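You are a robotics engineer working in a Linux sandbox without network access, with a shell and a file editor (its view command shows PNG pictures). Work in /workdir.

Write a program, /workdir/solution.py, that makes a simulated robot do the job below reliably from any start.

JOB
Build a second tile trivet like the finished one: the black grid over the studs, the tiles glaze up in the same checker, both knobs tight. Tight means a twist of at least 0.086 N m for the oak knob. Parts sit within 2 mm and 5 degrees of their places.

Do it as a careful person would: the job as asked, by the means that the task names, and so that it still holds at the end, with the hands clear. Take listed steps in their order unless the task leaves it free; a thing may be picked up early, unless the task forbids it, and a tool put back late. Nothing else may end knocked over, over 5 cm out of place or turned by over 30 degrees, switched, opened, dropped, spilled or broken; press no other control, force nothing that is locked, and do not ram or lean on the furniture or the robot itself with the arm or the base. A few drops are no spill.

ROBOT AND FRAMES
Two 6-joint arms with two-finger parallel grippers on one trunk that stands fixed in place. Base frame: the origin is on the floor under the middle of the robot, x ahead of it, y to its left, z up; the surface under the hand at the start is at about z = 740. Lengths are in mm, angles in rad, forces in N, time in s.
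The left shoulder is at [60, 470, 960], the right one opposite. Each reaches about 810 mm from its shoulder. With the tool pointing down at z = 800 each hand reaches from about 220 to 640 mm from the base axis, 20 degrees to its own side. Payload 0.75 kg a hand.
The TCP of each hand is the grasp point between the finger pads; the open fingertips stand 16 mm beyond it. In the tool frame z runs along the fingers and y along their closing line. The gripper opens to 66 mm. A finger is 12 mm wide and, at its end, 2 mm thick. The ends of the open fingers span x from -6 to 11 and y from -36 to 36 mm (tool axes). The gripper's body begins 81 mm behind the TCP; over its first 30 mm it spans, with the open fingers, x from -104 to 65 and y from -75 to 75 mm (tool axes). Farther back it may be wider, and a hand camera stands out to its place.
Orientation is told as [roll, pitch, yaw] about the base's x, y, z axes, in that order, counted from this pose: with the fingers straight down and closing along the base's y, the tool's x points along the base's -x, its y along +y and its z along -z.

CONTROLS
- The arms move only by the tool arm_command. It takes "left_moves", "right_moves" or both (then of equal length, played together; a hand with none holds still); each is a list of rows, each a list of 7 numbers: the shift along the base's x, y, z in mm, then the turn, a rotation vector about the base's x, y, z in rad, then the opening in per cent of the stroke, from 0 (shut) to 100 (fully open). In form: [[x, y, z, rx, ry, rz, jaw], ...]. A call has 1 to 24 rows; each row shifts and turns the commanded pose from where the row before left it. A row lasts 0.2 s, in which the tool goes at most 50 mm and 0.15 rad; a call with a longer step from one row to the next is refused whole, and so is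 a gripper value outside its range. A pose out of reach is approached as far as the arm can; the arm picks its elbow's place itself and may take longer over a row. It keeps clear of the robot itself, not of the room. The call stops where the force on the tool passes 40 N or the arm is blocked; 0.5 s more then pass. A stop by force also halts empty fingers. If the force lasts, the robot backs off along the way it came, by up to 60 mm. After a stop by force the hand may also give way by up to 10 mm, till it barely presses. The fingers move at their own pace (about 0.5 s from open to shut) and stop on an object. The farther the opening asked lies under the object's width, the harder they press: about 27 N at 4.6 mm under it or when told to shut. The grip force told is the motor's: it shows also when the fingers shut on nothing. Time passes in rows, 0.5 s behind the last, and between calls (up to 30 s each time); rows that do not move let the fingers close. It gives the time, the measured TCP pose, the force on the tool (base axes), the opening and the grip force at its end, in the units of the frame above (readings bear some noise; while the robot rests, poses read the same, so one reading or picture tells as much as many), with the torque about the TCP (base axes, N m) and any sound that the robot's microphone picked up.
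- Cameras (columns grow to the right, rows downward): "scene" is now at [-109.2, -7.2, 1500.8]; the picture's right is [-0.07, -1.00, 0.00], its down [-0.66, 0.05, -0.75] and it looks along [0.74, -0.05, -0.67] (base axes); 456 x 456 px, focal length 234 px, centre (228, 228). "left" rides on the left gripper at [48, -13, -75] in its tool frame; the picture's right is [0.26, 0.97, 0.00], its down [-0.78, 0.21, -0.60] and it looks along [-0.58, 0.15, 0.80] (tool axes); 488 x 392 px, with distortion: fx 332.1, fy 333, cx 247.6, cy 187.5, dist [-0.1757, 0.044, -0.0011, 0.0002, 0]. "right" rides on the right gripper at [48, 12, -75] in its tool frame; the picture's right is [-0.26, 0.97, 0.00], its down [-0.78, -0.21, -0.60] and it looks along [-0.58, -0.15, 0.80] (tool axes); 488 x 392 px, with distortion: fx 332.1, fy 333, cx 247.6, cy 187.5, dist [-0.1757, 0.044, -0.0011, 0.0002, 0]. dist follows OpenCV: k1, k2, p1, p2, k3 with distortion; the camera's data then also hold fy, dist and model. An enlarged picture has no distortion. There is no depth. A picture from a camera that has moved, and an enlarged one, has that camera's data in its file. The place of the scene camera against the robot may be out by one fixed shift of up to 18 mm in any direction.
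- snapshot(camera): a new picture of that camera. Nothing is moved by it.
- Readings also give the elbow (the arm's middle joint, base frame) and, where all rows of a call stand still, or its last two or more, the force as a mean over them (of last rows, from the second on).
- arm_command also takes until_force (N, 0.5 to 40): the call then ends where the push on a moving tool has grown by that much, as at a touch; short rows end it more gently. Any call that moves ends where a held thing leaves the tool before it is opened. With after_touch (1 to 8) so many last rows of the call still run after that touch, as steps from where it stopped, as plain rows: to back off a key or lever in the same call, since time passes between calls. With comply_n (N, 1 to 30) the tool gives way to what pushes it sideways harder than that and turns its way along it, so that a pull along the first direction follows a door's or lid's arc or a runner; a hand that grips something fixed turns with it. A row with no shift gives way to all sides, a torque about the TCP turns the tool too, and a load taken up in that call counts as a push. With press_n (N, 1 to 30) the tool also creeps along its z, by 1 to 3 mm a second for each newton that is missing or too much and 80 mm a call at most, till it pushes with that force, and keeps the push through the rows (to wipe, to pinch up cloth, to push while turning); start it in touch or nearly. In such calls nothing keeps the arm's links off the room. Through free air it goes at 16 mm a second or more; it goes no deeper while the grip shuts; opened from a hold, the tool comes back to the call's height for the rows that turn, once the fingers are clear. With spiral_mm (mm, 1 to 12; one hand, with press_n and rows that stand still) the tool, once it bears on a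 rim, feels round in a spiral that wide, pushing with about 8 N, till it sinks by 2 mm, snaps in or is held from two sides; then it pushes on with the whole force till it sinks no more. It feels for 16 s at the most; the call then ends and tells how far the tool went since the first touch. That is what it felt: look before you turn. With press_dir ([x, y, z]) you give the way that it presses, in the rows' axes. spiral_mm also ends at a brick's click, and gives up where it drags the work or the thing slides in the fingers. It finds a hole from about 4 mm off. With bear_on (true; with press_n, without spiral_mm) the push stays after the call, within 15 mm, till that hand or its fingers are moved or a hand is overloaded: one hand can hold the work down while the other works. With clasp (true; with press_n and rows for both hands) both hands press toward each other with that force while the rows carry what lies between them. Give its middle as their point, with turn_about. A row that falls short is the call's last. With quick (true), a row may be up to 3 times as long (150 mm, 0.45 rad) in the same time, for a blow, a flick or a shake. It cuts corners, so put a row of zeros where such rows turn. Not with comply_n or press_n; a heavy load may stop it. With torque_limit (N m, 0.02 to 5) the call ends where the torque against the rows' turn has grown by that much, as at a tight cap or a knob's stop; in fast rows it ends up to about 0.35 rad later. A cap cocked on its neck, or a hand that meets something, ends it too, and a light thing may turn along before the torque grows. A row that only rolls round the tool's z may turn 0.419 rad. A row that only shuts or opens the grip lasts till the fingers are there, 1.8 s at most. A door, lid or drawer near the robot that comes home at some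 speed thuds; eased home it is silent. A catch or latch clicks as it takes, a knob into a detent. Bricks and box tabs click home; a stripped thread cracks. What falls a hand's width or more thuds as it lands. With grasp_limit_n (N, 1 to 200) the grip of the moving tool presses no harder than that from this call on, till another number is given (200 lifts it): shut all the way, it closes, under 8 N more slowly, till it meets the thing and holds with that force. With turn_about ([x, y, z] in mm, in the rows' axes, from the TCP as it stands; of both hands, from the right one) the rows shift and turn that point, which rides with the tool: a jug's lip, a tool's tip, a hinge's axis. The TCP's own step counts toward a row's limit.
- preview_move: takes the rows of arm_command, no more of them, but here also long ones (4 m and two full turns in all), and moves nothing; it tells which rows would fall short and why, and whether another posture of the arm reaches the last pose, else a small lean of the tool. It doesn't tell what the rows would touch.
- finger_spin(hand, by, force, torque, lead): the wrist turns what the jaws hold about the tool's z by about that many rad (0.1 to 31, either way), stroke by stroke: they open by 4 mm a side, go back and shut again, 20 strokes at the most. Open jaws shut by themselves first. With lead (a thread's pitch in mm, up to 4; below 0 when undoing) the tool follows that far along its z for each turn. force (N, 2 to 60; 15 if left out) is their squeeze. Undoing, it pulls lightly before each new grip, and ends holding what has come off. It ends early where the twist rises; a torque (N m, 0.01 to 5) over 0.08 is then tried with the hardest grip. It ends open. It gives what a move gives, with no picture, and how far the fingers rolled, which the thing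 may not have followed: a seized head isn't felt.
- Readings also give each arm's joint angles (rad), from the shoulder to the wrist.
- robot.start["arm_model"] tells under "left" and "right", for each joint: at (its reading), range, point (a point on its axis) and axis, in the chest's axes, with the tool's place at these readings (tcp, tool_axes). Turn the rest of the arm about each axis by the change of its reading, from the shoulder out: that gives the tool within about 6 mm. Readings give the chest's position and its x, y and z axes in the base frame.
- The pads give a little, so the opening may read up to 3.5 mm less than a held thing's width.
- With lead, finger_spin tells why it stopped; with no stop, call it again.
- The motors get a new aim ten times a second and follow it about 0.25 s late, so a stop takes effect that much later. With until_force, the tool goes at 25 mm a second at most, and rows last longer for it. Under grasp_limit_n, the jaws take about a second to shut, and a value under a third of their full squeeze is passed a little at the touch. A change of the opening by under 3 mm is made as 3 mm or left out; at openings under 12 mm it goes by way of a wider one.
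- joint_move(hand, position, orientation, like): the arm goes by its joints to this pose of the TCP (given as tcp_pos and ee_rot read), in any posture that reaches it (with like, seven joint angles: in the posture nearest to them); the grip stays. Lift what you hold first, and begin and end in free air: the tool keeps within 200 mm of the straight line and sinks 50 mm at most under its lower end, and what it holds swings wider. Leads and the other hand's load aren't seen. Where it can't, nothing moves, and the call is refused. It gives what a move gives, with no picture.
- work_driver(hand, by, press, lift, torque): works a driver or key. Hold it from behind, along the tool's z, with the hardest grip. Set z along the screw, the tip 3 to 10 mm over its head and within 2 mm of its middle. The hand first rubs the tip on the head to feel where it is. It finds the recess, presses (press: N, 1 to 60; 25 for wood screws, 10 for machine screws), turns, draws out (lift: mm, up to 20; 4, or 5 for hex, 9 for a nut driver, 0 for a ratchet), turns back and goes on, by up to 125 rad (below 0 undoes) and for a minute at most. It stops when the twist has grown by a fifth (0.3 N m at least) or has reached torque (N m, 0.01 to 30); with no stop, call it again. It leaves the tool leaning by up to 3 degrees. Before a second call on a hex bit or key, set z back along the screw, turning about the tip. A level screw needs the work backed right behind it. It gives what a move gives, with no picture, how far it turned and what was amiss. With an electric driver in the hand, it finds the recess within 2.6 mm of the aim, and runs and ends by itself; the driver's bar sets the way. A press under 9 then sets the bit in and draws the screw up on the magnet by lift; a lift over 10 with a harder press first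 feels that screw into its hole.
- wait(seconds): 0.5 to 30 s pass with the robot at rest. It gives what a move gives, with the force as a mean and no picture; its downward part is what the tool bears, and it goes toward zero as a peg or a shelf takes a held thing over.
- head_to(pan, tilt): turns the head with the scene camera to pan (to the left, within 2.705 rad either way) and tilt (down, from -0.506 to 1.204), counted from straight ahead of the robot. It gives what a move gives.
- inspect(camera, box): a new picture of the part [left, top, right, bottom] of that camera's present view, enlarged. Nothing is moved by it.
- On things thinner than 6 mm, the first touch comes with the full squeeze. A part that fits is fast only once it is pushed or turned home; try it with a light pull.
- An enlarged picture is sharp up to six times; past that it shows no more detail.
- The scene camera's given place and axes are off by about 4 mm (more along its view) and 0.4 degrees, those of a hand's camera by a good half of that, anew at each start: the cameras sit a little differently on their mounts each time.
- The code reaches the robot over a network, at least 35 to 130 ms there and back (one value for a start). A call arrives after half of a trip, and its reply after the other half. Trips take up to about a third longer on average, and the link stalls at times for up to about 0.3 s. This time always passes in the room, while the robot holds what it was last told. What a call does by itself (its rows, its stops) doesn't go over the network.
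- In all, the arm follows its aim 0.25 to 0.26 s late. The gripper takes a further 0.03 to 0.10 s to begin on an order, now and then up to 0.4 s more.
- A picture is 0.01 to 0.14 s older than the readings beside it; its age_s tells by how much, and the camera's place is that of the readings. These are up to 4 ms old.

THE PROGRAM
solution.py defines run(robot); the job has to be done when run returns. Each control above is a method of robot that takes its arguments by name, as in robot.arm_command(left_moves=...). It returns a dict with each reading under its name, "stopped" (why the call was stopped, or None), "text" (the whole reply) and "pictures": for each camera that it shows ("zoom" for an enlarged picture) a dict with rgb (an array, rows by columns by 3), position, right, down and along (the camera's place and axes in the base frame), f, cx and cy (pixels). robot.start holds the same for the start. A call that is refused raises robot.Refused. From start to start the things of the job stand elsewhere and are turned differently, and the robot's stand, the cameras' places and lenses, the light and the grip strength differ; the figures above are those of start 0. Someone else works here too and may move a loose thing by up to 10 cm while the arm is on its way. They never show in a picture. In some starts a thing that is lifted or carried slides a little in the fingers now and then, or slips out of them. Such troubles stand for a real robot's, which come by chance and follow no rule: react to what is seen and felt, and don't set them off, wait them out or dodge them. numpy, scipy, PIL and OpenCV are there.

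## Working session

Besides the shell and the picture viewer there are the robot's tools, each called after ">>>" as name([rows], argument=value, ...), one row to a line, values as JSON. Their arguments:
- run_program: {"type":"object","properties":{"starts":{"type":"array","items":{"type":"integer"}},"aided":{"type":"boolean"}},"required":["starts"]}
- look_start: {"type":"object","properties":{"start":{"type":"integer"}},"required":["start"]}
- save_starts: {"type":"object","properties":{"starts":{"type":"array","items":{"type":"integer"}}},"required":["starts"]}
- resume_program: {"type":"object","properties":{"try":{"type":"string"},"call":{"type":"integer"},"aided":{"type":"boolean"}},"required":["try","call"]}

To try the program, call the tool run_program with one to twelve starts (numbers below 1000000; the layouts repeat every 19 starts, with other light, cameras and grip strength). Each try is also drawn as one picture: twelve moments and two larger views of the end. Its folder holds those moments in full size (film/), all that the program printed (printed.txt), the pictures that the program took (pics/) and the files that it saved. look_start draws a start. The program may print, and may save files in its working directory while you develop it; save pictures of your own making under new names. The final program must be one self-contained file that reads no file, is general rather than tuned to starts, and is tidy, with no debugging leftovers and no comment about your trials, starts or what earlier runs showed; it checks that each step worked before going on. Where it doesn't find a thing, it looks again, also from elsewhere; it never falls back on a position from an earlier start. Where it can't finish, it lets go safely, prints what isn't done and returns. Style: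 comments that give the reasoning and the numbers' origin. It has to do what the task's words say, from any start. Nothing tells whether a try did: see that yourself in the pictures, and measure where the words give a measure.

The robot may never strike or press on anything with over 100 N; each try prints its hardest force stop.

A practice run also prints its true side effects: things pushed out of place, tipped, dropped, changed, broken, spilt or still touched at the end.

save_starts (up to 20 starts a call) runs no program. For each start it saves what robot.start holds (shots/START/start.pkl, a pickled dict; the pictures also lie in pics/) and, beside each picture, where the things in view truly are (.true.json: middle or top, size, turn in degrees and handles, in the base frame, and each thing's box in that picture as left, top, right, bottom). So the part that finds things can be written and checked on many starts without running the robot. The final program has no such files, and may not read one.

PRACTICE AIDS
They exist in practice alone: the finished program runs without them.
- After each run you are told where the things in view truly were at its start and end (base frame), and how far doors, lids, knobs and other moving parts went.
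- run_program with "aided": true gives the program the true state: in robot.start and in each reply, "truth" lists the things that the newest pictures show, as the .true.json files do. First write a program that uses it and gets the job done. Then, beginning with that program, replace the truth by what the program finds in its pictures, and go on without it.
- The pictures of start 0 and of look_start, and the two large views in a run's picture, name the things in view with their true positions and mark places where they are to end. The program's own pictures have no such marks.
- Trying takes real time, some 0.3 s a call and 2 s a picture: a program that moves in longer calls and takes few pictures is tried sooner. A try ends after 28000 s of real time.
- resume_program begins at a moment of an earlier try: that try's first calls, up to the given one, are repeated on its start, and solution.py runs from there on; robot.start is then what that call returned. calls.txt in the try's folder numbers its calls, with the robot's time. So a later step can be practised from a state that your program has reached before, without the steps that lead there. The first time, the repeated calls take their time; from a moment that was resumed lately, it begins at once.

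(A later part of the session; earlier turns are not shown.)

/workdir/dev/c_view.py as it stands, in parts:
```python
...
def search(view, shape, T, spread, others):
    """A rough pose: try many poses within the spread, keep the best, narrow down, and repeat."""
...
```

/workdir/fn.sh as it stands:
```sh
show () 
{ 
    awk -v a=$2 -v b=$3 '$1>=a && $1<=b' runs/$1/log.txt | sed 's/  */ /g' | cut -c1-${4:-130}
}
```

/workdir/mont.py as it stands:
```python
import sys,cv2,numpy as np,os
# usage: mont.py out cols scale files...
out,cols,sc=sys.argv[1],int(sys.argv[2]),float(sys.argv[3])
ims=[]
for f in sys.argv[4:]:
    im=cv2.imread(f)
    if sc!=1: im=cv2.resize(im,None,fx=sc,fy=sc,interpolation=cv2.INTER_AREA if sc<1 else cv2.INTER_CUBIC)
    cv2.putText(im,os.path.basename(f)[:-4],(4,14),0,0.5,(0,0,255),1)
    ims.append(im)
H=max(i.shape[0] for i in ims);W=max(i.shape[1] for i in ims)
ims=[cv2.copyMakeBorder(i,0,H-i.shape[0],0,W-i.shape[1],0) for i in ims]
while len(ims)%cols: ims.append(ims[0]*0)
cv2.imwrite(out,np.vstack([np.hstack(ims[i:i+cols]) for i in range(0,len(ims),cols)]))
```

```bash
cd /workdir && . ./fn.sh; show 043_start72 452 480 170 | grep -v "check head" ; echo; show 043_start66 0 22 170 | tail -22; echo; show 043_start66 488 523 170 | grep -v "check head" | tail -22
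```

```text
 452 884 INJECT green [386.3 121.5 805.8] yaw-164.7 tilt31.9
 453 885 grip: 55 -> 55.1
 455 888 grip: 0 -> 0.0
 455 888 TROUBLE injected drop
 456 889 release at [384.7 122.2 827.9] yaw-164.6 tilt32.5
 457 890 grip: 48 -> 47.9
 458 892 take_stock 
 467 894 see grid 1.00 d0.0/0.0 [404.7 -2.9 760.2] yaw-91.7 tilt0.3
 467 894 take_stock: edge 308.0 on True filled 0 loose c[589 176 745]0.99 c[516 252 744]0.98 g[590 250 746]0.94 c[439 178 746]0.94 g[474 214 745]0.89 c[514 177 745]0.88 g
 467 894 gather 9
 469 917 travel: left miss[-0.3 -0.4 -1.1] [-0. 0.2 0.4] F[-9. 7. 1.]
 470 917 stance green 0.94 off[-8. 1. 3.] [461.8 214.2 754.2] yaw175.6 tilt12.0 TRUE z763 t25
 471 923 travel: left miss[-0. -0.3 -0.2] [ 0.1 0.1 -0. ] F[ 6. -8. -2.]
 472 923 stance cream 0.88 off[ 14. 10. -15.] [371. 207.7 749.6] yaw137.3 tilt180.0 TRUE z752 t166
 472 923 stance cream 0.90 off[ 14. 10. -15.] [371.1 207.6 749.4] yaw-133.0 tilt179.9 TRUE z752 t166
 472 923 gather: c[589 176 752]t0 c[516 252 751]t0 g[590 250 753]t0 c[439 178 753]t0 c[514 177 752]t0 g[606 321 753]t0 g[427 235 751]t0 g[461 216 761]t12 c[371 208 743]t1
 472 923 set_aside Sighting(sha
 472 923 turn cost 10.2 left lean -25>59 [371.1 207.6 749.4] yaw47.0 tilt179.9 -> [446. 332.8 770.2] yaw90.0 tilt95.7 2s
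 474 931 see cream 1.00 d4.3/13.1 [369.9 208.8 752.6] yaw47.8 tilt167.0
 474 931 grab left cream tilt-24 q[ 0.95 0.56 1.84 -0.61 0.95 -0.97]
 477 936 TROUBLE the hand has come down on something
 479 939 cpu 269

 2 1 take_stock 
 12 4 see plinth 0.96 d19.2/1.9 [490.4 81.4 740. ] yaw-86.2 tilt0.1
 12 4 see plinth 0.96 d2.3/1.8 [491.2 81.7 740. ] yaw-86.3 tilt0.0
 12 4 see grid 0.99 d2.2/0.8 [ 391.1 -215.7 761.4] yaw-88.7 tilt0.1
 12 4 take_stock: edge 256.0 on False filled 0 loose c[463 368 745]1.00 c[595 307 744]1.00 c[457 293 747]0.98 g[539 363 745]0.86 g[471 443 744]0.85 c[383 299 745]0.85 g[3
 12 4 drag cost 0.4 to [350. 72. 740.] yaw-90.0 tilt0.0
 13 29 travel: left miss[-1.9 0.4 0.6] [0.2 0.5 0.2] F[-7. 7. -0.]
 14 29 see plinth 0.83 d28.6/4.1 [489.4 81.7 740. ] yaw-86.3 tilt0.1
 15 33 travel: left miss[-1.5 1.1 -0.7] [0.3 0. 0.2] F[-10. 7. 1.]
 16 33 see plinth 0.58 d4.5/0.3 [489.8 80.6 740. ] yaw-86.2 tilt0.1
 18 40 travel: left miss[-1.2 -1. -0.2] [-0.2 0.1 -0.5] F[-11. 8. 0.]
 19 40 see plinth 0.56 d2.8/0.7 [488.9 79.8 740. ] yaw-86.1 tilt0.1
 19 40 grab left plinth tilt0 q[0.6 0.65 1.31 0.03 1.13 2.24]
 21 44 TROUBLE the hand has come down on something
 21 44 take_stock 

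 504 935 see grid 0.98 d0.5/0.2 [353.5 76.4 760.5] yaw-88.8 tilt0.4
 504 935 stance knob 0.76 off[ 11. 1. -21.] [430.1 -21.5 745.3] yaw-170.9 tilt76.6 TRUE z755 t98
 504 935 stance knob 0.58 off[10. -5. 2.] [413.7 -27.1 756.1] yaw-0.0 tilt0.0 TRUE z755 t98
 506 946 travel: right miss[-0. -2.6 -5. ] [-0.4 0.4 -0.1] F[ 9. 16. -2.]
 507 946 see grid 0.89 d0.7/0.2 [353.5 76.4 760.5] yaw-88.8 tilt0.3
 507 946 stance knob 0.73 off[ 12. -1. -14.] [418.2 -25.2 772.3] yaw-179.4 tilt167.0 TRUE z755 t98
 507 946 stance knob 0.48 off[-10. -2. -5.] [393. -23.6 749.6] yaw0.0 tilt0.1 TRUE z755 t98
 511 960 travel: left miss[-2. 1. -1.] [-0. 0.1 0.3] F[ 2. -3. 5.]
 512 960 stance knob 0.21 off[-11. 16. 7.] [344.1 281.1 748.4] yaw-0.0 tilt0.0 TRUE z755 t98
 512 960 stance knob 0.33 off[-13. 15. -2.] [341.3 279.3 740.3] yaw-0.0 tilt0.0 TRUE z755 t98
 516 971 travel: right miss[-0.1 -1.1 -1.7] [-0.3 0.3 0.1] F[-7. -7. 2.]
 517 971 see grid 0.89 d0.8/0.0 [353.5 76.4 760.4] yaw-88.8 tilt0.3
 517 971 stance knob 0.84 off[ 12. -3. -11.] [430.2 -28.4 763.4] yaw7.9 tilt105.8 TRUE z755 t98
 517 971 stance knob 0.46 off[ 9. 0. -14.] [412.5 -21.8 740.4] yaw-0.0 tilt0.1 TRUE z755 t98
 517 971 gather: k[ 328 -357 755]t0 k[415 -25 759]t106
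 517 971 set_aside Sighting(sha
 517 971 turn cost 13.9 right lean -6>-19 [430.2 -28.4 763.4] yaw-128.4 tilt105.8 -> [ 436. -393.9 758. ] yaw-90.0 tilt95.7 2s
 518 983 travel: right miss[-1.7 0.2 -3. ] [-0.3 0.1 0.1] F[-7. -6. 2.]
 520 984 see knob 0.74 d2.4/9.4 [430.6 -26.4 762.7] yaw-141.0 tilt112.0
 520 984 grab right knob tilt-1 q[0.75 0.79 1.37 0.57 0.81 0.44]
 522 988 TROUBLE the hand has come down on something
 522 988 take_stock 
```

```bash
cd /workdir && . ./fn.sh; show 043_start58 426 490 170 | grep -v "check head"; echo; show 043_start68 589 660 170 | grep -v "check head"
```

```text
 426 819 release at [485.5 125.7 801. ] yaw56.5 tilt0.6
 427 820 grip: 48 -> 48.1
 428 822 take_stock 
 438 825 see grid 1.00 d1.6/0.1 [399.5 -5.8 760.1] yaw90.6 tilt0.3
 439 825 see grid 1.00 d0.1/0.0 [399.4 -5.8 760.1] yaw90.6 tilt0.3
 439 825 take_stock: edge 298.0 on True filled 5 loose c[499 235 747]0.98 c[574 235 747]0.97 g[502 144 744]0.93 k[ 410 -436 740]0.95 k[ 341 -454 737]0.95
 439 825 gather 4
 441 841 travel: left miss[-1.9 0.6 0.2] [-0.3 0.2 0.3] F[-6. 6. 1.]
 442 841 stance cream 0.71 off[ 4. 4. -6.] [405.2 223.3 758.7] yaw-179.8 tilt180.0 TRUE z756 t0
 442 841 stance cream 0.71 off[ 4. 3. -7.] [405.1 222.8 757.6] yaw-90.0 tilt180.0 TRUE z756 t0
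 443 855 travel: left miss[-0.2 -1. -0.4] [-0. 0.2 0. ] F[-8. 12. 0.]
 444 855 see grid 0.97 d1.3/0.3 [399.4 -5.8 760.1] yaw90.6 tilt0.3
 444 855 stance green 0.68 off[14. 2. -6.] [443.3 96.8 764.8] yaw-43.7 tilt90.0 TRUE z760 t90
 444 855 stance cream 0.26 off[ 6. 2. -7.] [441.1 98.8 770.4] yaw-91.3 tilt180.0 TRUE z760 t90
 446 886 travel: left miss[-0.7 1.9 -3. ] [ 0.7 0.1 -0.6] F[ 10. -10. -4.]
 447 886 stance cream 0.73 off[-7. -6. -0.] [399.9 214. 760.5] yaw-170.9 tilt115.7 TRUE z756 t0
 447 886 stance cream 0.54 off[-0. -5. -3.] [400.9 214.7 762.2] yaw-91.4 tilt180.0 TRUE z756 t0
 451 909 travel: right miss[-0.6 -0.1 -0.7] [-0.1 0.2 -0.2] F[ -5. -12. 0.]
 452 909 see grid 1.00 d1.3/0.3 [399.4 -5.9 760.1] yaw90.6 tilt0.3
 452 909 stance cream 0.56 off[ 5. -1. -3.] [314.1 -2.9 754.6] yaw20.3 tilt89.9 TRUE z766 t0
 452 909 stance cream 0.24 off[ -7. -18. -1.] [295.4 -19.6 750. ] yaw6.8 tilt0.0 TRUE z766 t0
 456 930 travel: left miss[-1.2 -0.2 -2. ] [ 0.1 -0. -0.1] F[-12. 13. -1.]
 457 930 see grid 0.98 d0.8/0.2 [399.4 -5.9 760.1] yaw90.6 tilt0.3
 457 930 stance green 0.94 off[ 14. 7. -13.] [443.2 102. 757. ] yaw-67.3 tilt90.0 TRUE z760 t90
 457 930 gather: c[499 235 753]t0 c[574 235 754]t0 g[502 144 750]t0 g[450 104 757]t90
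 457 930 set_aside Sighting(sha
 457 930 turn cost 9.4 left lean 25>-25 [443.2 102. 757. ] yaw112.7 tilt90.0 -> [348. 275.6 752.8] yaw-90.0 tilt40.1 3s
 459 949 travel: left miss[ 0.1 0.9 -0.3] [0.3 0.2 0.3] F[-12. 9. 1.]
 461 951 see green 0.93 d3.1/3.8 [440.6 101.6 757.6] yaw18.5 tilt93.7
 461 951 grab left green tilt29 q[ 0.64 1.04 0.8 0.33 1.52 -2.21]
 465 955 TROUBLE the hand has come down on something
 465 955 take_stock 
 475 959 see grid 1.00 d0.8/0.4 [398.8 -5.6 760.1] yaw91.0 tilt0.3
 476 959 see grid 1.00 d0.0/0.0 [398.7 -5.5 760.1] yaw91.0 tilt0.3
 476 959 take_stock: edge 298.0 on True filled 5 loose c[574 235 747]0.97 c[499 235 747]0.96 g[502 144 743]0.90 k[ 410 -436 740]0.95 k[ 341 -454 737]0.95
 476 959 gather 4
 478 972 travel: left miss[-1.1 0.8 0.7] [ 0.2 0.1 -0.2] F[-8. 8. 2.]
 479 972 see grid 1.00 d1.3/0.1 [398.8 -5.6 760. ] yaw91.0 tilt0.3
 479 972 stance green 0.97 off[ 10. 1. -12.] [442.5 100.4 758.6] yaw60.3 tilt89.7 TRUE z760 t90
 479 972 gather: c[574 235 754]t0 c[499 235 753]t0 g[502 144 750]t0 g[449 103 759]t90
 479 972 set_aside Sighting(sha
 479 972 turn cost 10.0 left lean 0>50 [442.5 100.4 758.6] yaw60.3 tilt89.7 -> [430. 344.4 761.8] yaw-90.0 tilt40.1 2s
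 480 987 travel: left miss[-0.3 0.6 -3.3] [ 0.2 0. -0.2] F[-12. 11. 1.]
 482 988 see green 0.71 d2.7/4.2 [441.5 102.3 758.4] yaw108.3 tilt89.7
 482 988 grab left green tilt0 q[ 0.78 0.84 1.14 -0.04 1.13 1.14]
 486 992 TROUBLE the hand has come down on something
 486 992 take_stock 

 589 974 grip: 0 -> 0.0
 589 974 TROUBLE injected drop
 590 975 release at [376.9 -64.4 833.5] yaw97.4 tilt0.3
 591 976 grip: 38 -> 38.0
 592 977 take_stock 
 601 979 see grid 1.00 d0.1/0.0 [350.8 75.5 760.1] yaw90.8 tilt0.2
 602 979 see grid 1.00 d0.1/0.0 [350.8 75.4 760.1] yaw90.8 tilt0.2
 602 979 take_stock: edge 256.0 on True filled 9 loose k[ 337 -354 739]0.92
 602 979 screw_knob 
 602 979 gather 2
 604 993 travel: right miss[-2.1 1. -2.9] [ 0.1 0.4 -0.1] F[ -6. -11. 2.]
 605 993 see grid 1.00 d1.0/0.3 [350.8 75.4 760.1] yaw90.8 tilt0.2
 605 993 stance knob 0.99 off[ 7. -1. -16.] [390.2 -61.6 756.3] yaw-110.5 tilt96.7 TRUE z755 t98
 605 993 gather: k[ 337 -354 755]t0 k[392 -46 754]t97
 605 993 set_aside Sighting(sha
 605 993 turn cost 12.7 right lean -23>-24 [390.2 -61.6 756.3] yaw82.6 tilt96.7 -> [ 436. -401.9 758. ] yaw-90.0 tilt95.7 3s
 608 1012 travel: right miss[-0.2 -1.4 -6.5] [-0.8 0.1 0.1] F[ 4. 6. -5.]
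 610 1014 see knob 0.74 d1.9/0.9 [388.9 -61.2 755.9] yaw89.6 tilt97.0
 610 1014 grab right knob tilt-23 q[0.8 0.67 1.56 0.46 0.65 2.26]
 612 1016 TROUBLE the hand has come down on something
 612 1016 take_stock 
 622 1021 see grid 1.00 d0.4/0.1 [350.4 75.4 760.1] yaw90.7 tilt0.2
 623 1021 see grid 1.00 d0.0/0.0 [350.4 75.4 760.1] yaw90.6 tilt0.2
 623 1021 take_stock: edge 256.0 on True filled 9 loose k[ 337 -354 739]0.94
 623 1021 screw_knob 
 623 1021 gather 2
 625 1035 travel: right miss[-1.9 -0. -1.1] [ 0.1 0.2 -0.4] F[ -7. -11. 1.]
 626 1035 see grid 0.97 d1.4/0.2 [350.4 75.4 760.1] yaw90.6 tilt0.2
 626 1035 stance knob 0.98 off[ 11. -0. -17.] [390.1 -61. 755.3] yaw-114.6 tilt97.8 TRUE z755 t98
 626 1035 gather: k[ 337 -354 755]t0 k[392 -45 753]t98
 626 1035 set_aside Sighting(sha
 626 1035 turn cost 13.1 left lean -18>-16 [390.1 -61. 755.3] yaw-96.3 tilt97.8 -> [428. 361.9 767. ] yaw-90.0 tilt95.7 2s
 631 1057 travel: left miss[-2.2 -0.1 -3. ] [0.5 0.1 0.1] F[-11. 15. 2.]
 633 1059 see knob 0.79 d2.4/3.4 [390.5 -61.9 756.2] yaw-79.2 tilt94.7
 633 1059 grab left knob tilt-15 q[0.93 0.96 0.98 0.22 1.01 2.29]
 635 1061 TROUBLE the hand has come down on something
 635 1061 take_stock 
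 645 1066 see grid 1.00 d1.4/0.1 [350.1 76.8 760.1] yaw90.7 tilt0.2
 646 1066 see grid 1.00 d0.0/0.0 [350.1 76.8 760. ] yaw90.7 tilt0.2
 646 1066 take_stock: edge 256.0 on True filled 9 loose k[ 337 -354 739]0.94
 646 1066 screw_knob 
 646 1066 gather 2
 648 1079 travel: right miss[-0.6 -1. -1.3] [-0.1 0.2 0. ] F[ -8. -11. 0.]
 649 1079 see grid 1.00 d1.4/0.3 [350. 76.8 760.1] yaw90.7 tilt0.2
 649 1079 stance knob 0.88 off[ 14. -2. -20.] [393. -63. 751.1] yaw-19.9 tilt91.5 TRUE z755 t98
 649 1079 stance knob 0.47 off[ 4. 3. -2.] [384.2 -41.4 751.9] yaw0.0 tilt0.1 TRUE z755 t98
 649 1079 gather: k[ 337 -354 755]t0 k[395 -47 751]t92
 649 1079 set_aside Sighting(sha
 649 1079 turn cost 12.7 left lean 42>-44 [393. -63. 751.1] yaw83.9 tilt91.5 -> [428. 379.6 749.9] yaw90.0 tilt5.7 2s
 654 1102 travel: left miss[-2.4 0.6 -2.5] [ 0.5 0.2 -0.4] F[-10. 10. 3.]
 656 1104 see knob 0.92 d7.5/7.1 [389.7 -60.7 755.1] yaw73.3 tilt98.2
 656 1104 grab left knob tilt48 q[ 0.84 0.87 1.31 0.91 0.68 -1.52]
 659 1108 TROUBLE the hand has come down on something
 659 1108 take_stock 
```

```bash
cd /workdir && ls runs/043_start68 | grep "d06" | tr '\n' ' '; python mont.py v/a.png 3 1.0 runs/043_start68/d0605.jpg runs/043_start68/d0610.jpg runs/043_start68/d0633.jpg runs/043_start68/d0656.jpg runs/043_start66/d0520.jpg runs/043_start58/d0482.jpg
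```

```text
d0601.jpg d0602.jpg d0605.jpg d0610.jpg d0622.jpg d0623.jpg d0626.jpg d0633.jpg d0645.jpg d0646.jpg d0649.jpg d0656.jpg d0669.jpg d0670.jpg d0673.jpg d0675.jpg d0678.jpg d0690.jpg d0691.jpg d0694.jpg d0698.jpg 
```

View /workdir/v/a.png

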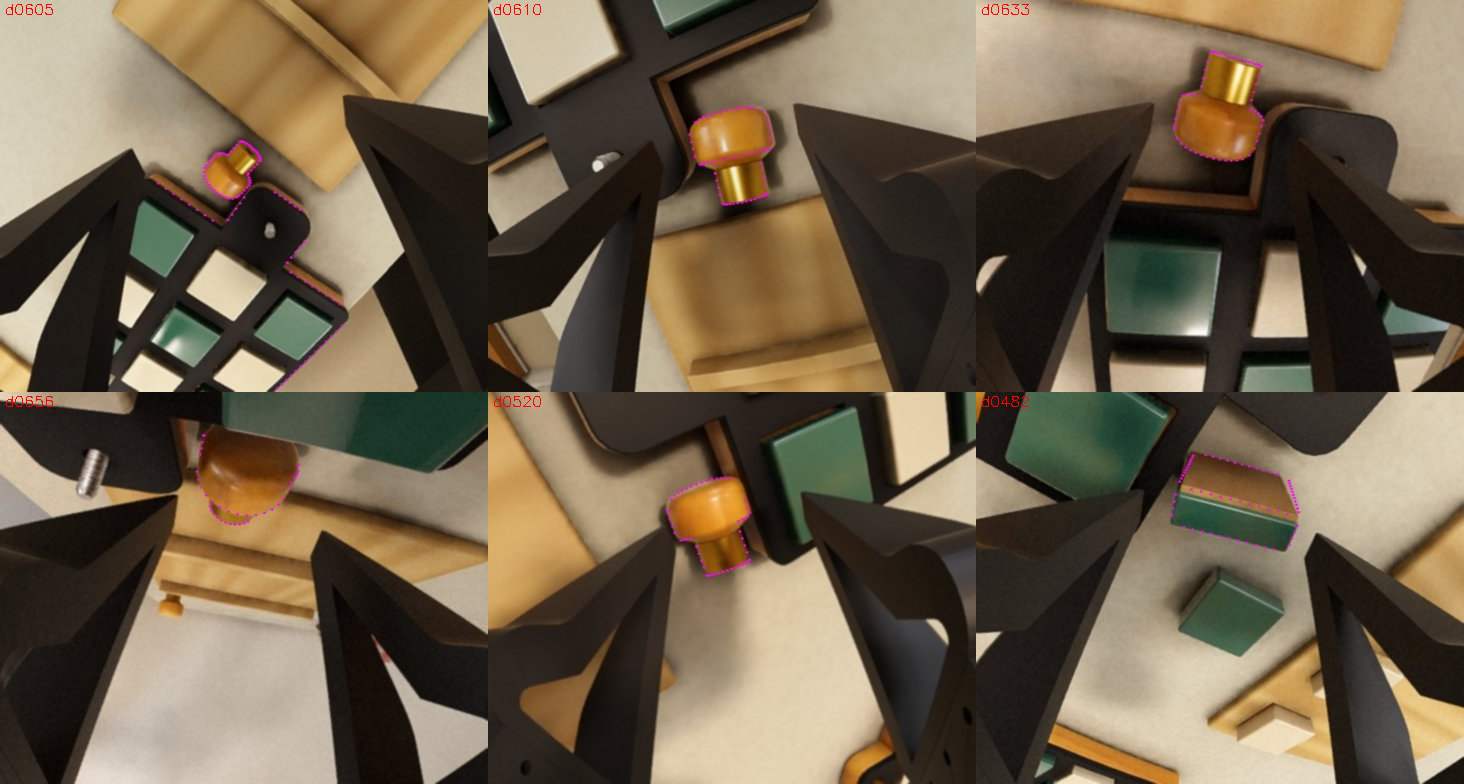

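```bash
cd /workdir && . ./fn.sh; show 043_start66 21 45 150 | grep -v "check head"; echo; show 043_start57 560 662 170 | grep -v "check head"; python mont.py v/a.png 3 1.0 runs/043_start66/d0014.jpg runs/043_start66/d0016.jpg runs/043_start66/d0019.jpg
```

```text
 21 44 TROUBLE the hand has come down on something
 21 44 take_stock 
 31 48 see plinth 0.98 d1.2/2.0 [489.2 79.8 740. ] yaw-86.0 tilt0.1
 31 48 see grid 0.99 d1.0/0.6 [ 390.7 -218. 761.3] yaw-88.5 tilt0.1
 31 48 take_stock: edge 254.0 on False filled 0 loose c[591 305 745]1.00 c[461 366 745]0.98 c[454 291 746]0.96 c[380 296 745]0.89 g[541 435 746]0.87 g
 31 48 drag cost 0.4 to [350. 72. 740.] yaw-90.0 tilt0.0
 33 72 travel: left miss[-1.7 1.1 -0.8] [0.2 0.3 0.3] F[-10. 7. 1.]
 34 72 see plinth 0.70 d5.4/0.7 [488.8 79.4 740.1] yaw-86.0 tilt0.1
 34 72 grab left plinth tilt-0 q[ 0.61 0.66 1.28 0.03 1.15 -0.87]
 35 74 settle: True miss[0.1 0.9 1.7] [ 0. 0.3 -0.1] F[1. 0. 4.]
 36 75 grip: 0 -> 47.8
 37 80 push: miss[ 1.1 2.2 -1.6] [0. 0.2 1. ] F[10. -8. -7.]
 39 82 settle: False miss[1.4 2.1 0. ] [ 0.1 -0.2 0.7] F[-5. 8. 1.]
 39 82 release at [352.8 74.1 739.9] yaw-89.3 tilt0.2
 40 83 grip: 66 -> 65.8
 41 85 take_stock 

 560 1114 travel: right miss[-0.7 0.9 -0.1] [ 0.1 0.2 -0.5] F[-11. -4. 0.]
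 560 1114 INJECT knob [ 493.3 -303.1 810.7] yaw54.6 tilt0.2
 561 1115 grip: 44 -> 44.3
 563 1118 grip: 0 -> 0.0
 563 1118 TROUBLE injected drop
 564 1119 release at [ 493.1 -302. 835.8] yaw54.7 tilt0.3
 565 1120 grip: 38 -> 38.0
 566 1121 take_stock 
 575 1123 see grid 1.00 d0.0/0.0 [408.3 19.7 760. ] yaw92.2 tilt0.2
 576 1123 see grid 1.00 d0.0/0.0 [408.3 19.7 760. ] yaw92.2 tilt0.3
 576 1123 take_stock: edge 304.0 on True filled 9 loose k[ 500 -306 741]0.93 k[ 377 -412 739]0.92
 576 1123 screw_knob 
 576 1123 gather 2
 576 1123 gather: k[ 500 -306 757]t0 k[ 377 -412 755]t0
 576 1123 put_on [Sighting(sh
 577 1144 travel: right miss[-0.8 -0.3 -0.6] [-0.5 0.2 0.2] F[-8. -4. 1.]
 578 1144 stance knob 0.92 off[-3. 1. 3.] [ 492.9 -303.3 747.7] yaw0.0 tilt0.0 TRUE z765 t0
 580 1146 see knob 0.85 d1.5/1.3 [ 493.3 -303. 746.7] yaw-1.2 tilt0.0
 580 1146 grab right knob tilt0 q[0.34 0.59 1.59 0.08 0.98 0.38]
 581 1148 settle: True miss[ 0.1 -0. 0.6] [ 0.1 0.1 -0.1] F[-9. -3. 3.]
 582 1149 grip: 0 -> 28.3
 585 1158 travel: right miss[0.1 1.4 0.2] [ 0.1 0.1 -0.2] F[-10. -10. -0.]
 585 1158 INJECT knob [413.5 -87.4 811. ] yaw120.9 tilt0.1
 586 1159 grip: 44 -> 44.3
 588 1161 grip: 0 -> 0.0
 588 1161 TROUBLE injected drop
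 589 1162 release at [413.3 -87.3 833.6] yaw121.2 tilt0.1
 590 1163 grip: 38 -> 38.0
 591 1165 take_stock 
 600 1167 see grid 0.98 d0.0/0.0 [408.3 19.7 760. ] yaw92.2 tilt0.3
 601 1167 see grid 1.00 d0.0/0.0 [408.3 19.7 760. ] yaw92.2 tilt0.3
 601 1167 take_stock: edge 304.0 on True filled 9 loose k[434 -90 743]0.98 k[ 377 -412 739]0.92
 601 1167 screw_knob 
 601 1167 gather 2
 603 1196 travel: right miss[-1.3 0.2 -0. ] [-0.2 0.2 -0.1] F[ -9. -10. 0.]
 604 1196 see grid 0.95 d1.2/0.1 [408.4 19.7 760. ] yaw92.2 tilt0.3
 604 1196 stance knob 0.80 off[-13. 2. 18.] [411.8 -87.3 772.3] yaw-0.0 tilt0.0 TRUE z787 t0
 604 1196 stance knob 0.80 off[-13. 2. 18.] [411.8 -87.2 772.2] yaw-0.0 tilt0.0 TRUE z787 t0
 606 1205 travel: right miss[ 1.4 -0.6 -0.8] [-0.1 0. -0.1] F[-7. -7. 1.]
 607 1205 see grid 0.86 d1.0/0.1 [408.4 19.7 760. ] yaw92.2 tilt0.3
 607 1205 stance knob 0.80 off[-13. 2. 18.] [411.4 -86.9 772.4] yaw0.0 tilt0.0 TRUE z787 t0
 607 1205 stance knob 0.80 off[-13. 2. 18.] [411.4 -86.9 772.3] yaw0.0 tilt0.0 TRUE z787 t0
 608 1212 travel: right miss[ 0.2 -1.5 -2. ] [-0.3 -0. -0.2] F[10. 11. -3.]
 609 1212 see grid 0.91 d0.6/0.1 [408.4 19.7 760. ] yaw92.2 tilt0.2
 609 1212 stance knob 0.80 off[-13. 2. 17.] [412.1 -86.8 771.3] yaw0.0 tilt0.1 TRUE z787 t0
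 609 1212 stance knob 0.81 off[-13. 2. 17.] [412.1 -86.8 771.3] yaw0.0 tilt0.1 TRUE z787 t0
 613 1226 travel: left miss[-2.4 0. -1.3] [ 0. 0.3 -0. ] F[-4. 7. 2.]
 614 1226 see grid 1.00 d0.8/0.1 [408.4 19.7 760. ] yaw92.2 tilt0.2
 614 1226 stance knob 0.30 off[-4. -3. 21.] [308.3 49.6 762.8] yaw0.0 tilt0.0 TRUE z787 t0
 614 1226 stance knob 0.32 off[-4. -3. 19.] [308.2 49.4 760.6] yaw0.1 tilt0.0 TRUE z787 t0
 618 1241 travel: right miss[-2.2 -1.3 -2.4] [-0.2 0.3 -0.1] F[-11. -7. 1.]
 619 1241 see grid 0.96 d1.2/0.2 [408.4 19.7 760. ] yaw92.2 tilt0.2
 619 1241 stance knob 0.75 off[-13. 3. 17.] [411.5 -86.1 770.9] yaw0.0 tilt0.0 TRUE z787 t0
 619 1241 stance knob 0.77 off[-13. 3. 16.] [411.5 -86. 770.8] yaw0.0 tilt0.0 TRUE z787 t0
 619 1241 gather: k[ 377 -412 755]t0
 619 1241 put_on [Sighting(sh
 621 1251 travel: right miss[1.9 0. 0.9] [ 0.1 -0.2 0.1] F[10. 1. -2.]
 622 1251 stance knob 0.92 off[-2. 1. 3.] [ 371.4 -408. 747.4] yaw-0.0 tilt0.0 TRUE z765 t0
 624 1253 see knob 0.84 d1.0/0.1 [ 371.2 -407.6 748.1] yaw120.0 tilt0.0
 624 1253 grab right knob tilt-0 q[ 0.17 0.24 2.23 0.08 0.69 -1.88]
 625 1254 settle: True miss[-0. -0.3 1.6] [ 0. 0.1 -0.1] F[ 2. -0. 4.]
 626 1255 grip: 0 -> 28.2
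 629 1265 travel: right miss[-1.3 -1.1 -3.4] [-0.5 0.3 0.3] F[-10. -10. 0.]
 630 1265 see knob 0.77 d0.3/0.2 held [ 0. -0.1 27.9] yaw180.0 tilt179.8
 630 1265 see grid 0.98 d0.2/0.1 [408.4 19.7 760. ] yaw92.2 tilt0.2
 630 1265 see stud 0.44 d0.0/0.0 [412.5 -87.2 765.8] yaw92.2 tilt0.2
 630 1265 thread_knob [[ 0.87 
 632 1266 see knob 0.52 d4.7/7.5 held [-7.8 1.6 28.8] yaw-178.9 tilt172.6
 632 1266 see grid 0.98 d0.2/0.0 [408.4 19.7 760. ] yaw92.2 tilt0.2
 634 1269 TROUBLE the hand has come down on something
 635 1270 release at [414. -78.7 790.7] yaw122.0 tilt1.7
 636 1272 grip: 38 -> 36.7
 637 1273 take_stock 
 647 1276 see grid 0.98 d0.1/0.0 [408.4 19.5 760. ] yaw92.2 tilt0.2
 648 1276 see grid 0.98 d0.0/0.0 [408.4 19.5 760. ] yaw92.2 tilt0.2
 648 1276 take_stock: edge 304.0 on True filled 9 loose 
 648 1276 screw_knob 
 648 1276 gather 2
 650 1301 travel: right miss[-1.1 1.3 -0.7] [0. 0.1 0.1] F[-10. -10. 0.]
 651 1301 see grid 0.94 d1.2/0.2 [408.5 19.5 760. ] yaw92.2 tilt0.2
 651 1301 stance knob 0.43 off[-13. 2. 18.] [411.8 -87.3 772.2] yaw0.1 tilt0.0 TRUE z787 t0
 651 1301 stance knob 0.50 off[-13. 2. 16.] [411.6 -86.9 770.7] yaw0.1 tilt0.0 TRUE z787 t0
 652 1306 travel: right miss[ 0.1 -1.2 -0.6] [ 0.1 -0. -0. ] F[-11. -11. -1.]
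 653 1306 see grid 0.94 d0.2/0.1 [408.4 19.5 760. ] yaw92.2 tilt0.2
 653 1306 stance knob 0.34 off[-8. 10. -6.] [452.1 -84.9 747.9] yaw0.0 tilt0.0 TRUE z787 t0
 653 1306 stance knob 0.41 off[-48. 7. 18.] [412.1 -87.4 772.3] yaw0.0 tilt0.0 TRUE z787 t0
 654 1310 travel: right miss[-0.2 -0.9 -3.2] [-0.7 0.6 -0.2] F[11. 13. -3.]
 655 1310 see grid 1.00 d0.7/0.1 [408.4 19.5 760. ] yaw92.2 tilt0.2
 655 1310 stance knob 0.61 off[-16. 7. 15.] [402.2 -70.6 776.4] yaw-65.4 tilt54.9 TRUE z787 t0
 655 1310 stance knob 0.67 off[-7. 13. 19.] [418.2 -75.6 773.8] yaw-0.0 tilt0.0 TRUE z787 t0
 657 1321 travel: right miss[ 1.7 -0.6 1.5] [-0.1 -0.7 0. ] F[-11. -11. 1.]
 658 1321 see grid 0.86 d1.0/0.1 [408.5 19.5 760. ] yaw92.2 tilt0.2
 658 1321 stance knob 0.51 off[-13. 2. 19.] [411.3 -86.8 773.4] yaw-0.0 tilt0.0 TRUE z787 t0
 658 1321 stance knob 0.51 off[-13. 2. 19.] [411.3 -86.8 773.3] yaw-0.0 tilt0.0 TRUE z787 t0
 659 1328 travel: right miss[-0.4 -0.7 -1.7] [-0.3 0.5 -0.4] F[12. 12. -2.]
 660 1328 see grid 0.75 d0.2/0.1 [408.5 19.6 760. ] yaw92.2 tilt0.2
 660 1328 stance knob 0.44 off[ 18. 16. -19.] [477.9 -78.5 735.3] yaw-0.0 tilt0.0 TRUE z787 t0
 660 1328 stance knob 0.49 off[-48. 7. 18.] [411.4 -87.2 772.7] yaw0.0 tilt0.1 TRUE z787 t0
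 660 1328 gather: 
 660 1328 TROUBLE a knob is not to be seen
 660 1328 take_stock 
```

View /workdir/v/a.png

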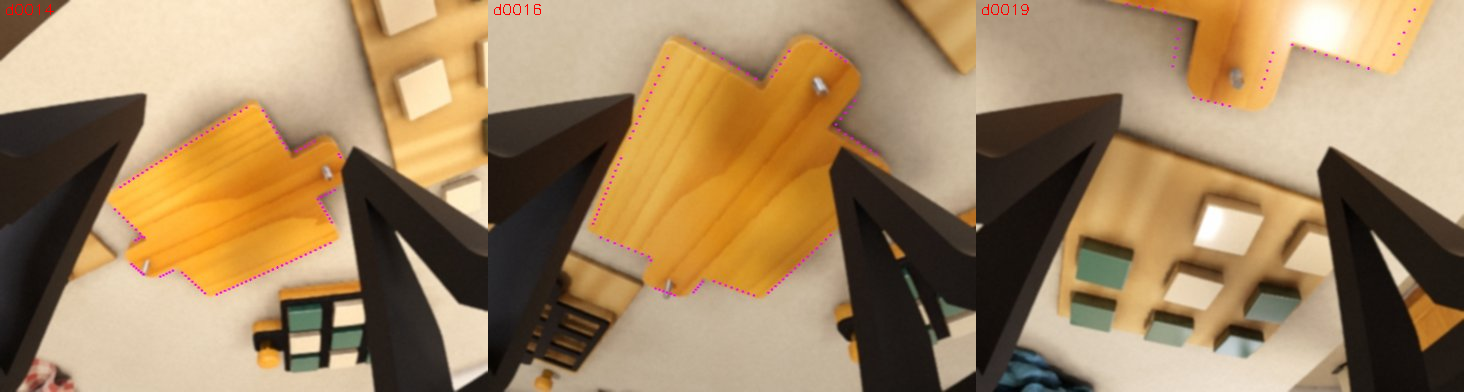

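```bash
cd /workdir && cat dev/c_view.py dev/d_belief.py; cat rp.py
```

```text
# ---------------------------------------------------------------- pictures

OUT_OF_VIEW = -1.0      # the support of a fit where too little of the shape shows to tell


class View:
    """One picture with its lens."""

    def __init__(self, picture):
        axes = np.array([picture['right'], picture['down'], picture['along']]).T
        self.told = pose(picture['position'], square_up(axes))
        self.focal = np.array([picture['f'], picture.get('fy', picture['f'])])
        self.centre = np.array([picture['cx'], picture['cy']]) - 0.5   # OpenCV counts from pixel middles
        self.lens = picture.get('dist')
        self.colour = cv2.GaussianBlur(picture['rgb'].astype(np.float32), (0, 0), 0.7)
        self.log = np.log(self.colour + 10)     # the 10 keeps the grain of black things small
        self.free = np.zeros(self.colour.shape[:2], np.uint8)
        self.free[3:-3, 3:-3] = 1

    def pixels(self, points):
        depth = np.maximum(points[..., 2], 1.0)
        x, y = points[..., 0] / depth, points[..., 1] / depth
        if self.lens is not None:
            k1, k2, p1, p2, k3 = self.lens
            r = x * x + y * y
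            gain = 1 + r * (k1 + r * (k2 + r * k3))
            x, y = (x * gain + 2 * p1 * x * y + p2 * (r + 2 * x * x),
                    y * gain + 2 * p2 * x * y + p1 * (r + 2 * y * y))
        return np.clip(np.stack([x, y], -1) * self.focal + self.centre, -9000, 9000)

    def cover(self, points, margin):
        """Leave out what a convex thing with these corners covers."""
        hull = cv2.convexHull(self.pixels(points).round().astype(np.int32))
        cv2.fillConvexPoly(self.free, hull, 0)
        cv2.polylines(self.free, [hull], True, 0, 2 * margin)


def sample(image, pixels, method=cv2.INTER_LINEAR):
    """The image at a table of pixels."""
    return cv2.remap(image, pixels.astype(np.float32), None, method, borderMode=cv2.BORDER_REPLICATE)


def difference(step):
    """The size of a step in colour. Hue counts more than brightness, which shadows change too."""
    grey = step.mean(-1, keepdims=True)
    return norm(grey + 2.5 * (step - grey))


class Outline:
    """What a camera should see of a shape that stands at the pose T in the camera's frame."""

    def __init__(self, view, shape, T, others):
        eye = inv(T)[:3, 3]
        points, tangent, out, rim, own = shape.outline(eye)
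        shown = ~shape.hides(points, eye, own)
        for other, place in others:
            into = inv(place) @ T
            shown &= ~other.hides(apply(into, points), apply(into, eye))
        self.lever, tangent, out = (v[shown] @ T[:3, :3].T for v in (points, tangent, out))
        self.rim = rim[shown]
        points = self.lever + T[:3, 3]
        self.pixels = view.pixels(points)
        lens = np.stack([view.pixels(points + 0.01 * way) - self.pixels for way in np.eye(3)], -1) / 0.01
        self.tangent = unit(np.einsum('nij,nj->ni', lens, tangent))
        self.normal = self.tangent @ [[0, 1], [-1, 0]]
        self.normal *= np.sign(np.einsum('ni,nij,nj->n', self.normal, lens, out))[:, None]
        pull = np.einsum('ni,nij->nj', self.normal, lens)
        self.slope = np.c_[pull, np.cross(self.lever, pull)]   # pixels outward per unit of twist


def contrast(view, shape, pixels, normal, rim, reach):
    """For each trial (a row of pixels), how well its edges part the shape from its surroundings."""
    low = np.clip(pixels.min((0, 1)) - 3 * reach, 0, np.array(view.free.shape[::-1]) - 1).astype(int)
    high = np.maximum(pixels.max((0, 1)) + 3 * reach, low + 1).astype(int)
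    image = view.log[low[1]:high[1], low[0]:high[0]]
    image = cv2.GaussianBlur(image if shape.tint is None else image @ np.float32(shape.tint), (0, 0), reach / 3)
    step = sample(image, pixels - low - reach * normal) - sample(image, pixels - low + reach * normal)
    score = np.tanh(difference(step) / 0.2) if shape.tint is None else np.tanh(step / 0.4) * rim
    return (score * sample(view.free, pixels, cv2.INTER_NEAREST)).mean(1)


def search(view, shape, T, spread, others):
    """A rough pose: try many poses within the spread, keep the best, narrow down, and repeat."""
    random = np.random.default_rng(0)
    root = np.linalg.cholesky(spread)
    mean, width = np.zeros(6), 1.3 * np.eye(6)
    for _ in range(12):
        centre = nudged(T, root @ mean)
        seen = Outline(view, shape, centre, others)
        if len(seen.pixels) < 8:
            break
        doubt = np.median(norm(seen.slope @ root @ width))
        if doubt < 1.0:
            break
        trials = mean + random.standard_normal((500, 6)) @ width.T
        twists = (trials - mean) @ root.T
        few = slice(None, None, 1 + len(seen.pixels) // 160)
        points = seen.lever[few] @ rot(-twists[:, 3:]) + (centre[:3, 3] + twists[:, :3])[:, None]
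        reach = np.clip(0.7 * doubt, 2.0, max(2.0, 0.3 * shape.narrowest * view.focal[0] / T[2, 3]))
        score = contrast(view, shape, view.pixels(points), seen.normal[few], seen.rim[few], reach)
        best = trials[np.argsort(0.004 * dot(trials, trials) - score)[:30]]
        mean, width = best.mean(0), np.linalg.cholesky(np.cov(best.T) + 0.05 * width @ width.T)
    return nudged(T, root @ mean)


def find_edges(view, shape, seen, reach):
    """Along each sample's normal: how far off the likeliest edge lies, and how much it counts."""
    steps = np.arange(-2 * reach - 1, 2 * reach + 1.1, 0.5)
    line = seen.pixels[:, None] + steps[:, None] * seen.normal[:, None]
    profile = sum(sample(view.colour, line + k * seen.tangent[:, None], cv2.INTER_CUBIC)
                  for k in (-3, -1.5, 0, 1.5, 3)) / 5
    strength = difference(profile[:, 2:] - profile[:, :-2])
    before, here, after = strength[:, :-2], strength[:, 1:-1], strength[:, 2:]
    # Grain makes steps of about 2 levels a pixel; from 10 on an edge is a plain one.
    worth = (here >= before) * (here > after) * here ** 2 / (here ** 2 + 6.0 ** 2)
    if shape.tint is not None:
        tinted = np.log(np.maximum(profile, 0) + 10) @ shape.tint
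        # The tint falls across the shape's outline, but hardly across a shadow's.
        worth *= np.where(seen.rim[:, None], np.clip((tinted[:, :-4] - tinted[:, 4:]) / 0.05, 0.2, 1.0), 1.0)
    rows = np.arange(len(worth))
    k = (worth * np.exp(-0.5 * (steps[2:-2] / reach) ** 2)).argmax(1)
    a, b, c = before[rows, k], here[rows, k], after[rows, k]
    offset = steps[k + 2] + np.clip(0.25 * (a - c) / np.minimum(a - 2 * b + c, -1e-6), -0.25, 0.25)
    free = sample(view.free, seen.pixels[:, None], cv2.INTER_NEAREST)[:, 0] > 0
    return offset, worth[rows, k] * free, free


def match(view, shape, T, spread, others):
    """Fit a shape's edges to a picture, starting from the pose T with the covariance spread.

    Gives the pose, its covariance and its support: the share of the outline in view that lies on edges.
    """
    fitted, prior = search(view, shape, T, spread, others), np.linalg.inv(spread)
    for reach in (3.0, 3.0, 2.0, 1.5, 1.5):
        seen = Outline(view, shape, fitted, others)
        if len(seen.pixels) < 12:
            return T, spread, OUT_OF_VIEW
        offset, worth, free = find_edges(view, shape, seen, reach)
        if free.sum() < 12:
            return T, spread, OUT_OF_VIEW
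        # A crease is a soft change of shade, less sure than a silhouette. Samples on one edge share
        # their errors, so that many of them count as about 30 with half a pixel of noise each.
        weight = np.where(seen.rim, 1.0, 0.25) * free
        trust = worth * weight * min(1.0, 30 / free.sum()) / 0.5 ** 2
        twist, back = np.zeros(6), twist_between(fitted, T)
        for _ in range(4):
            miss = offset - seen.slope @ twist
            weighted = seen.slope.T * (trust / (1 + (miss / (0.4 * reach)) ** 2))
            information = weighted @ seen.slope + prior
            twist = np.linalg.solve(information, weighted @ offset + prior @ back)
        fitted = nudged(fitted, twist)
    near = abs(miss) < max(1.0, 0.5 * view.focal[0] / fitted[2, 3])     # the shapes are true to half a mm
    support = np.average(np.minimum(2 * worth, 1) * near, weights=weight)
    return fitted, np.linalg.inv(information), support


Sighting = namedtuple('Sighting', 'shape pose support')


def try_pose(view, eye, shape, T, sigmas, others=()):
    """Match a shape near the pose T in the picture of a camera at eye; all in the base frame."""
    into = inv(eye)
    turn = np.kron(np.eye(2), into[:3, :3])
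    fitted, _, support = match(view, shape, into @ T, turn @ np.diag(np.square(sigmas)) @ turn.T,
                               [(other.shape, into @ other.pose) for other in others])
    return Sighting(shape, eye @ fitted, support)


def tipped(angle, count, period=2 * np.pi):
    """Axes that are tipped over by an angle, in so many directions."""
    return [rot(UP * period * k / count) @ rot(LEFT * angle) for k in range(count)]


# Ways to stand, the likeliest first: the axes to try, the doubt in their tilt and yaw, and a bonus.
# A knob stands on its stem, rocks on its dome, or lies on the rims of its head and stem.
KNOB_STANCES = [([np.eye(3)], 0.005, 0.01, 0.18), (tipped(np.pi, 1), 0.1, 0.01, 0.03), (tipped(1.3, 8), 0.12, 0.25, 0.0)]
# A tile lies flat or leans from a board to the table; once it has fallen, it may stand on edge or lean steeply.
TILE_STANCES = [(tipped(0, 3, QUARTER), 0.005, 0.2, 0.07), (tipped(0.3, 12), 0.1, 0.2, 0.0),
                (tipped(QUARTER, 6, np.pi), 0.01, 0.2, 0.03), (tipped(0.7, 12) + tipped(1.15, 12), 0.15, 0.2, -0.04)]


def best_stance(view, eye, shape, stances, middles, others=(), doubt=4.0, judge=lambda seen: seen):
    """Find how a tile or knob stands whose middle lies within about so many mm of one of these points."""
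    tries = []
    for group, tilt, yaw, bonus in stances:
        for start in (pose(middle, axes) @ pose(-centre_of(shape)) for middle in middles for axes in group):
            seen = try_pose(view, eye, shape, start, lying(doubt, yaw, doubt, tilt), others)
            if tilt_of(seen.pose) >= 0.6 * tilt_of(start):      # else it is an earlier stance again
                seen = judge(seen)
                tries.append((seen.support + bonus, seen))
        score, best = max(tries, key=lambda entry: entry[0])
        if score > 0.93:
            break
    return best


def stances_of(shape):
    return KNOB_STANCES if shape is KNOB_SHAPE else TILE_STANCES


def centre_of(shape):
    return UP * (KNOB_TOP if shape is KNOB_SHAPE else TILE_TOP) / 2


def middle_of(part):
    return apply(part.pose, centre_of(part.shape))


def facing(part, way):
    """A tile's outline is the same either way up: this is the one with its glaze toward that way."""
    if part.shape is KNOB_SHAPE or part.pose[:3, 2] @ way > 0:
        return part
    return part._replace(pose=part.pose @ pose(UP * TILE_TOP, rot(LEFT * np.pi)))


def upright(part):
    """Whether a part can go to its place in one grasp: the hand leans by half a radian at the most."""
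    return tilt_of(part.pose) < 0.55


# ---------------------------------------------------------------- what is known where

class Belief:
    """A Kalman filter over the errors of all frames: the arms' joints, the cameras and the parts.

    Every picture of a part ties that part to a camera, so that the joints' offsets, which put a
    hand several degrees off its readings, come out along with the places of the parts.
    """

    def __init__(self):
        self.frames, self.cov = [], np.zeros((0, 0))

    def add(self, frame, sigmas):
        """Enter a frame; gives the place of its errors in the filter."""
        self.frames.append(frame)
        self.cov = np.pad(self.cov, (0, len(sigmas)))
        span = slice(len(self.cov) - len(sigmas), len(self.cov))
        self.blur(span, sigmas)
        return span

    def blur(self, span, sigmas, keep=1.0):
        """Add doubt to some errors, after keeping only a share of what they were."""
        self.cov[span] *= keep
        self.cov[:, span] *= keep
        self.cov[span, span] += np.diag(np.square(sigmas))

    def relation(self, camera, part):
        """The part's pose in the camera's frame, and how the errors twist it."""
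        C, T = camera.pose, part.pose
        shift, turn = np.split(part.motion() - camera.motion(), 2)
        back = C[:3, :3].T
        return inv(C) @ T, np.vstack([back @ (shift - skew(T[:3, 3]) @ turn), back @ turn])

    def measure(self, camera, part, fitted, fitted_cov):
        """Take over a fit that was made with this filter's own spread as its prior."""
        _, slope = self.relation(camera, part)
        spread = slope @ self.cov @ slope.T
        gain = self.cov @ slope.T @ np.linalg.inv(spread)
        for _ in range(3):      # a large correction is not quite linear
            errors = gain @ twist_between(inv(camera.pose) @ part.pose, fitted)
            for frame in self.frames:
                frame.correct(errors[frame.span])
        self.cov -= gain @ (spread - fitted_cov) @ gain.T
        self.cov = (self.cov + self.cov.T) / 2


class Body:
    """A camera or a part: a frame that stands in the room or rides on another."""

    def __init__(self, belief, local, sigmas, parent=None, shape=None):
        self.belief, self.local, self.parent, self.shape = belief, local, parent, shape
        self.span = belief.add(self, sigmas)

    @property
    def pose(self):
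        return self.local if self.parent is None else self.parent.pose @ self.local

    @property
    def position(self):
        return self.pose[:3, 3]

    def correct(self, twist):
        self.local = nudged(self.local, twist)

    def motion(self):
        """How each error in the filter shifts (at the base's origin) and turns this frame."""
        if self.parent is None:
            axes, motion = np.eye(3), np.zeros((6, len(self.belief.cov)))
        else:
            axes, motion = self.parent.pose[:3, :3], self.parent.motion()
        motion[:, self.span] = np.block([[axes, skew(self.position) @ axes], [0 * axes, axes]])
        return motion

    def put(self, T, sigmas, parent=None):
        """Start anew from the pose T, riding on parent; the sigmas count in the parent's axes."""
        self.parent, self.local = parent, T if parent is None else inv(parent.pose) @ T
        self.belief.blur(self.span, sigmas, keep=0.0)

    def loosen(self, sigmas):
        self.belief.blur(self.span, sigmas)

    def fit(self, view, camera, others=()):
        """Match this part in a picture, where the others may hide it; nothing is taken over yet."""
        T, slope = self.belief.relation(camera, self)
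        blockers = [(other.shape, inv(camera.pose) @ other.pose) for other in others if other is not self]
        return match(view, self.shape, T, slope @ self.belief.cov @ slope.T, blockers)

    def see(self, view, camera, others=(), needed=0.55):
        """Match this part in a picture and take the fit over, if enough of the outline lies on edges."""
        fitted, cov, self.support = self.fit(view, camera, others)
        if self.support >= needed:
            self.belief.measure(camera, self, fitted, cov)
        return self.support >= needed


def lying(shift, yaw, height=0.3, tilt=0.002):
    """The sigmas of something that lies on a level surface."""
    return [shift, shift, height, tilt, tilt, yaw]


from lib import *
import json,os,re
SH={'plinth':PLINTH_SHAPE,'grid':GRID_SHAPE,'knob':KNOB_SHAPE,'stud':STUD_SHAPE,**TILE_SHAPES}
def load(run):
    D=pickle.load(open(run+'/dump.pkl','rb'))
    calls=[int(l.split()[0]) for l in open(run+'/calls.txt') if 'snapshot' in l]
    pics=sorted((p for p in glob.glob(run+'/pics/*.png') if 'zoom' not in p and not os.path.basename(p).startswith('000')),key=lambda p:int(os.path.basename(p).split('_')[0]))
    M=dict(zip(calls,pics))
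    for d in D: d['file']=M.get(d['n'],'pic' in d); d['run']=run
    return D
def view_of(d):
    if 'pic' in d: j=dict(d['pic'],rgb=cv2.imdecode(d['pic']['png'],1))
    else: j=json.load(open(d['file'][:-4]+'.json')); j['rgb']=cv2.imread(d['file'])[...,::-1]
    v=View(j); v.free=np.unpackbits(d['free'])[:v.free.size].reshape(v.free.shape); return v
def others_of(d): return [(SH[n],inv(d['eye'])@T) for n,T in d['others']]
```

```bash
cd /workdir && cat > t31.py <<'EOF'
import glob,re,collections,numpy as np
S=collections.defaultdict(list)
for f in sorted(glob.glob('runs/03[4-9]*/log.txt')+glob.glob('runs/04*/log.txt')):
    for l in open(f):
        m=re.search(r'see (plinth|grid|stud) (\S+) d(\S+)/(\S+) (held)?',l)
        if m:
            s=float(m.group(2)); k=m.group(1)+(m.group(5) or '')
            S[k].append((s,f[5:-8],l.split()[0],m.group(3)))
for k,v in S.items():
    s=np.array([x[0] for x in v]); print(k,len(s),np.histogram(s,[-2,0,.45,.55,.6,.65,.7,.75,.8,.9,1.01])[0])
for k in ('plinth','grid'):
    print(k,[x for x in S[k] if 0<x[0]<0.7])
EOF
python t31.py
```

```text
grid 3992 [  40   11    7    3    3    7   10   36  313 3562]
plinth 720 [  7   0   3   6   5   4   8  14  67 606]
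gridheld 316 [  0   0   2   2   7   4   8  20  36 237]
stud 68 [ 4  1  0  0  2  2  0  4  6 49]
plinth [(0.61, '035_start6', '40', '4.3'), (0.6, '035_start8', '38', '2.3'), (0.59, '035_start9', '14', '7.5'), (0.68, '036_start31', '83', '1.1'), (0.55, '036_start33', '254', '2.4'), (0.68, '036_start34', '42', '2.8'), (0.53, '037_start25', '40', '0.0'), (0.58, '037_start75', '40', '3.1'), (0.69, '038_start41', '41', '1.4'), (0.61, '038_start44', '42', '2.6'), (0.61, '041_start41', '43', '1.6'), (0.67, '041_start41', '63', '0.4'), (0.56, '041_start47', '14', '4.8'), (0.54, '041_start47', '17', '0.0'), (0.6, '041_start53', '17', '6.0'), (0.53, '042_start66', '16', '0.0'), (0.58, '043_start66', '16', '4.5'), (0.56, '043_start66', '19', '2.8')]
grid [(0.46, '035_start6', '42', '0.0'), (0.59, '035_start6', '547', '1.5'), (0.67, '035_start6', '549', '1.1'), (0.4, '036_start25', '219', '0.0'), (0.46, '036_start25', '219', '0.0'), (0.14, '036_start25', '229', '0.0'), (0.3, '036_start25', '237', '0.0'), (0.28, '036_start25', '245', '0.0'), (0.3, '036_start25', '253', '0.0'), (0.68, '036_start31', '296', '0.4'), (0.19, '036_start33', '241', '0.0'), (0.4, '036_start33', '241', '0.0'), (0.49, '036_start33', '251', '0.0'), (0.62, '036_start33', '275', '4.8'), (0.5, '037_start25', '42', '0.0'), (0.55, '037_start75', '42', '2.9'), (0.43, '037_start75', '44', '0.0'), (0.57, '037_start75', '63', '1.0'), (0.47, '037_start75', '65', '0.0'), (0.67, '038_start40', '384', '2.7'), (0.53, '038_start41', '43', '0.0'), (0.6, '038_start45', '809', '3.9'), (0.54, '041_start41', '82', '0.0'), (0.62, '041_start41', '342', '5.8'), (0.69, '041_start41', '410', '2.6'), (0.25, '041_start49', '368', '0.0'), (0.24, '041_start49', '368', '0.0'), (0.32, '041_start49', '378', '0.0'), (0.69, '041_start50', '504',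 '0.6'), (0.68, '043_start55', '549', '0.3'), (0.69, '043_start59', '152', '0.7')]
```

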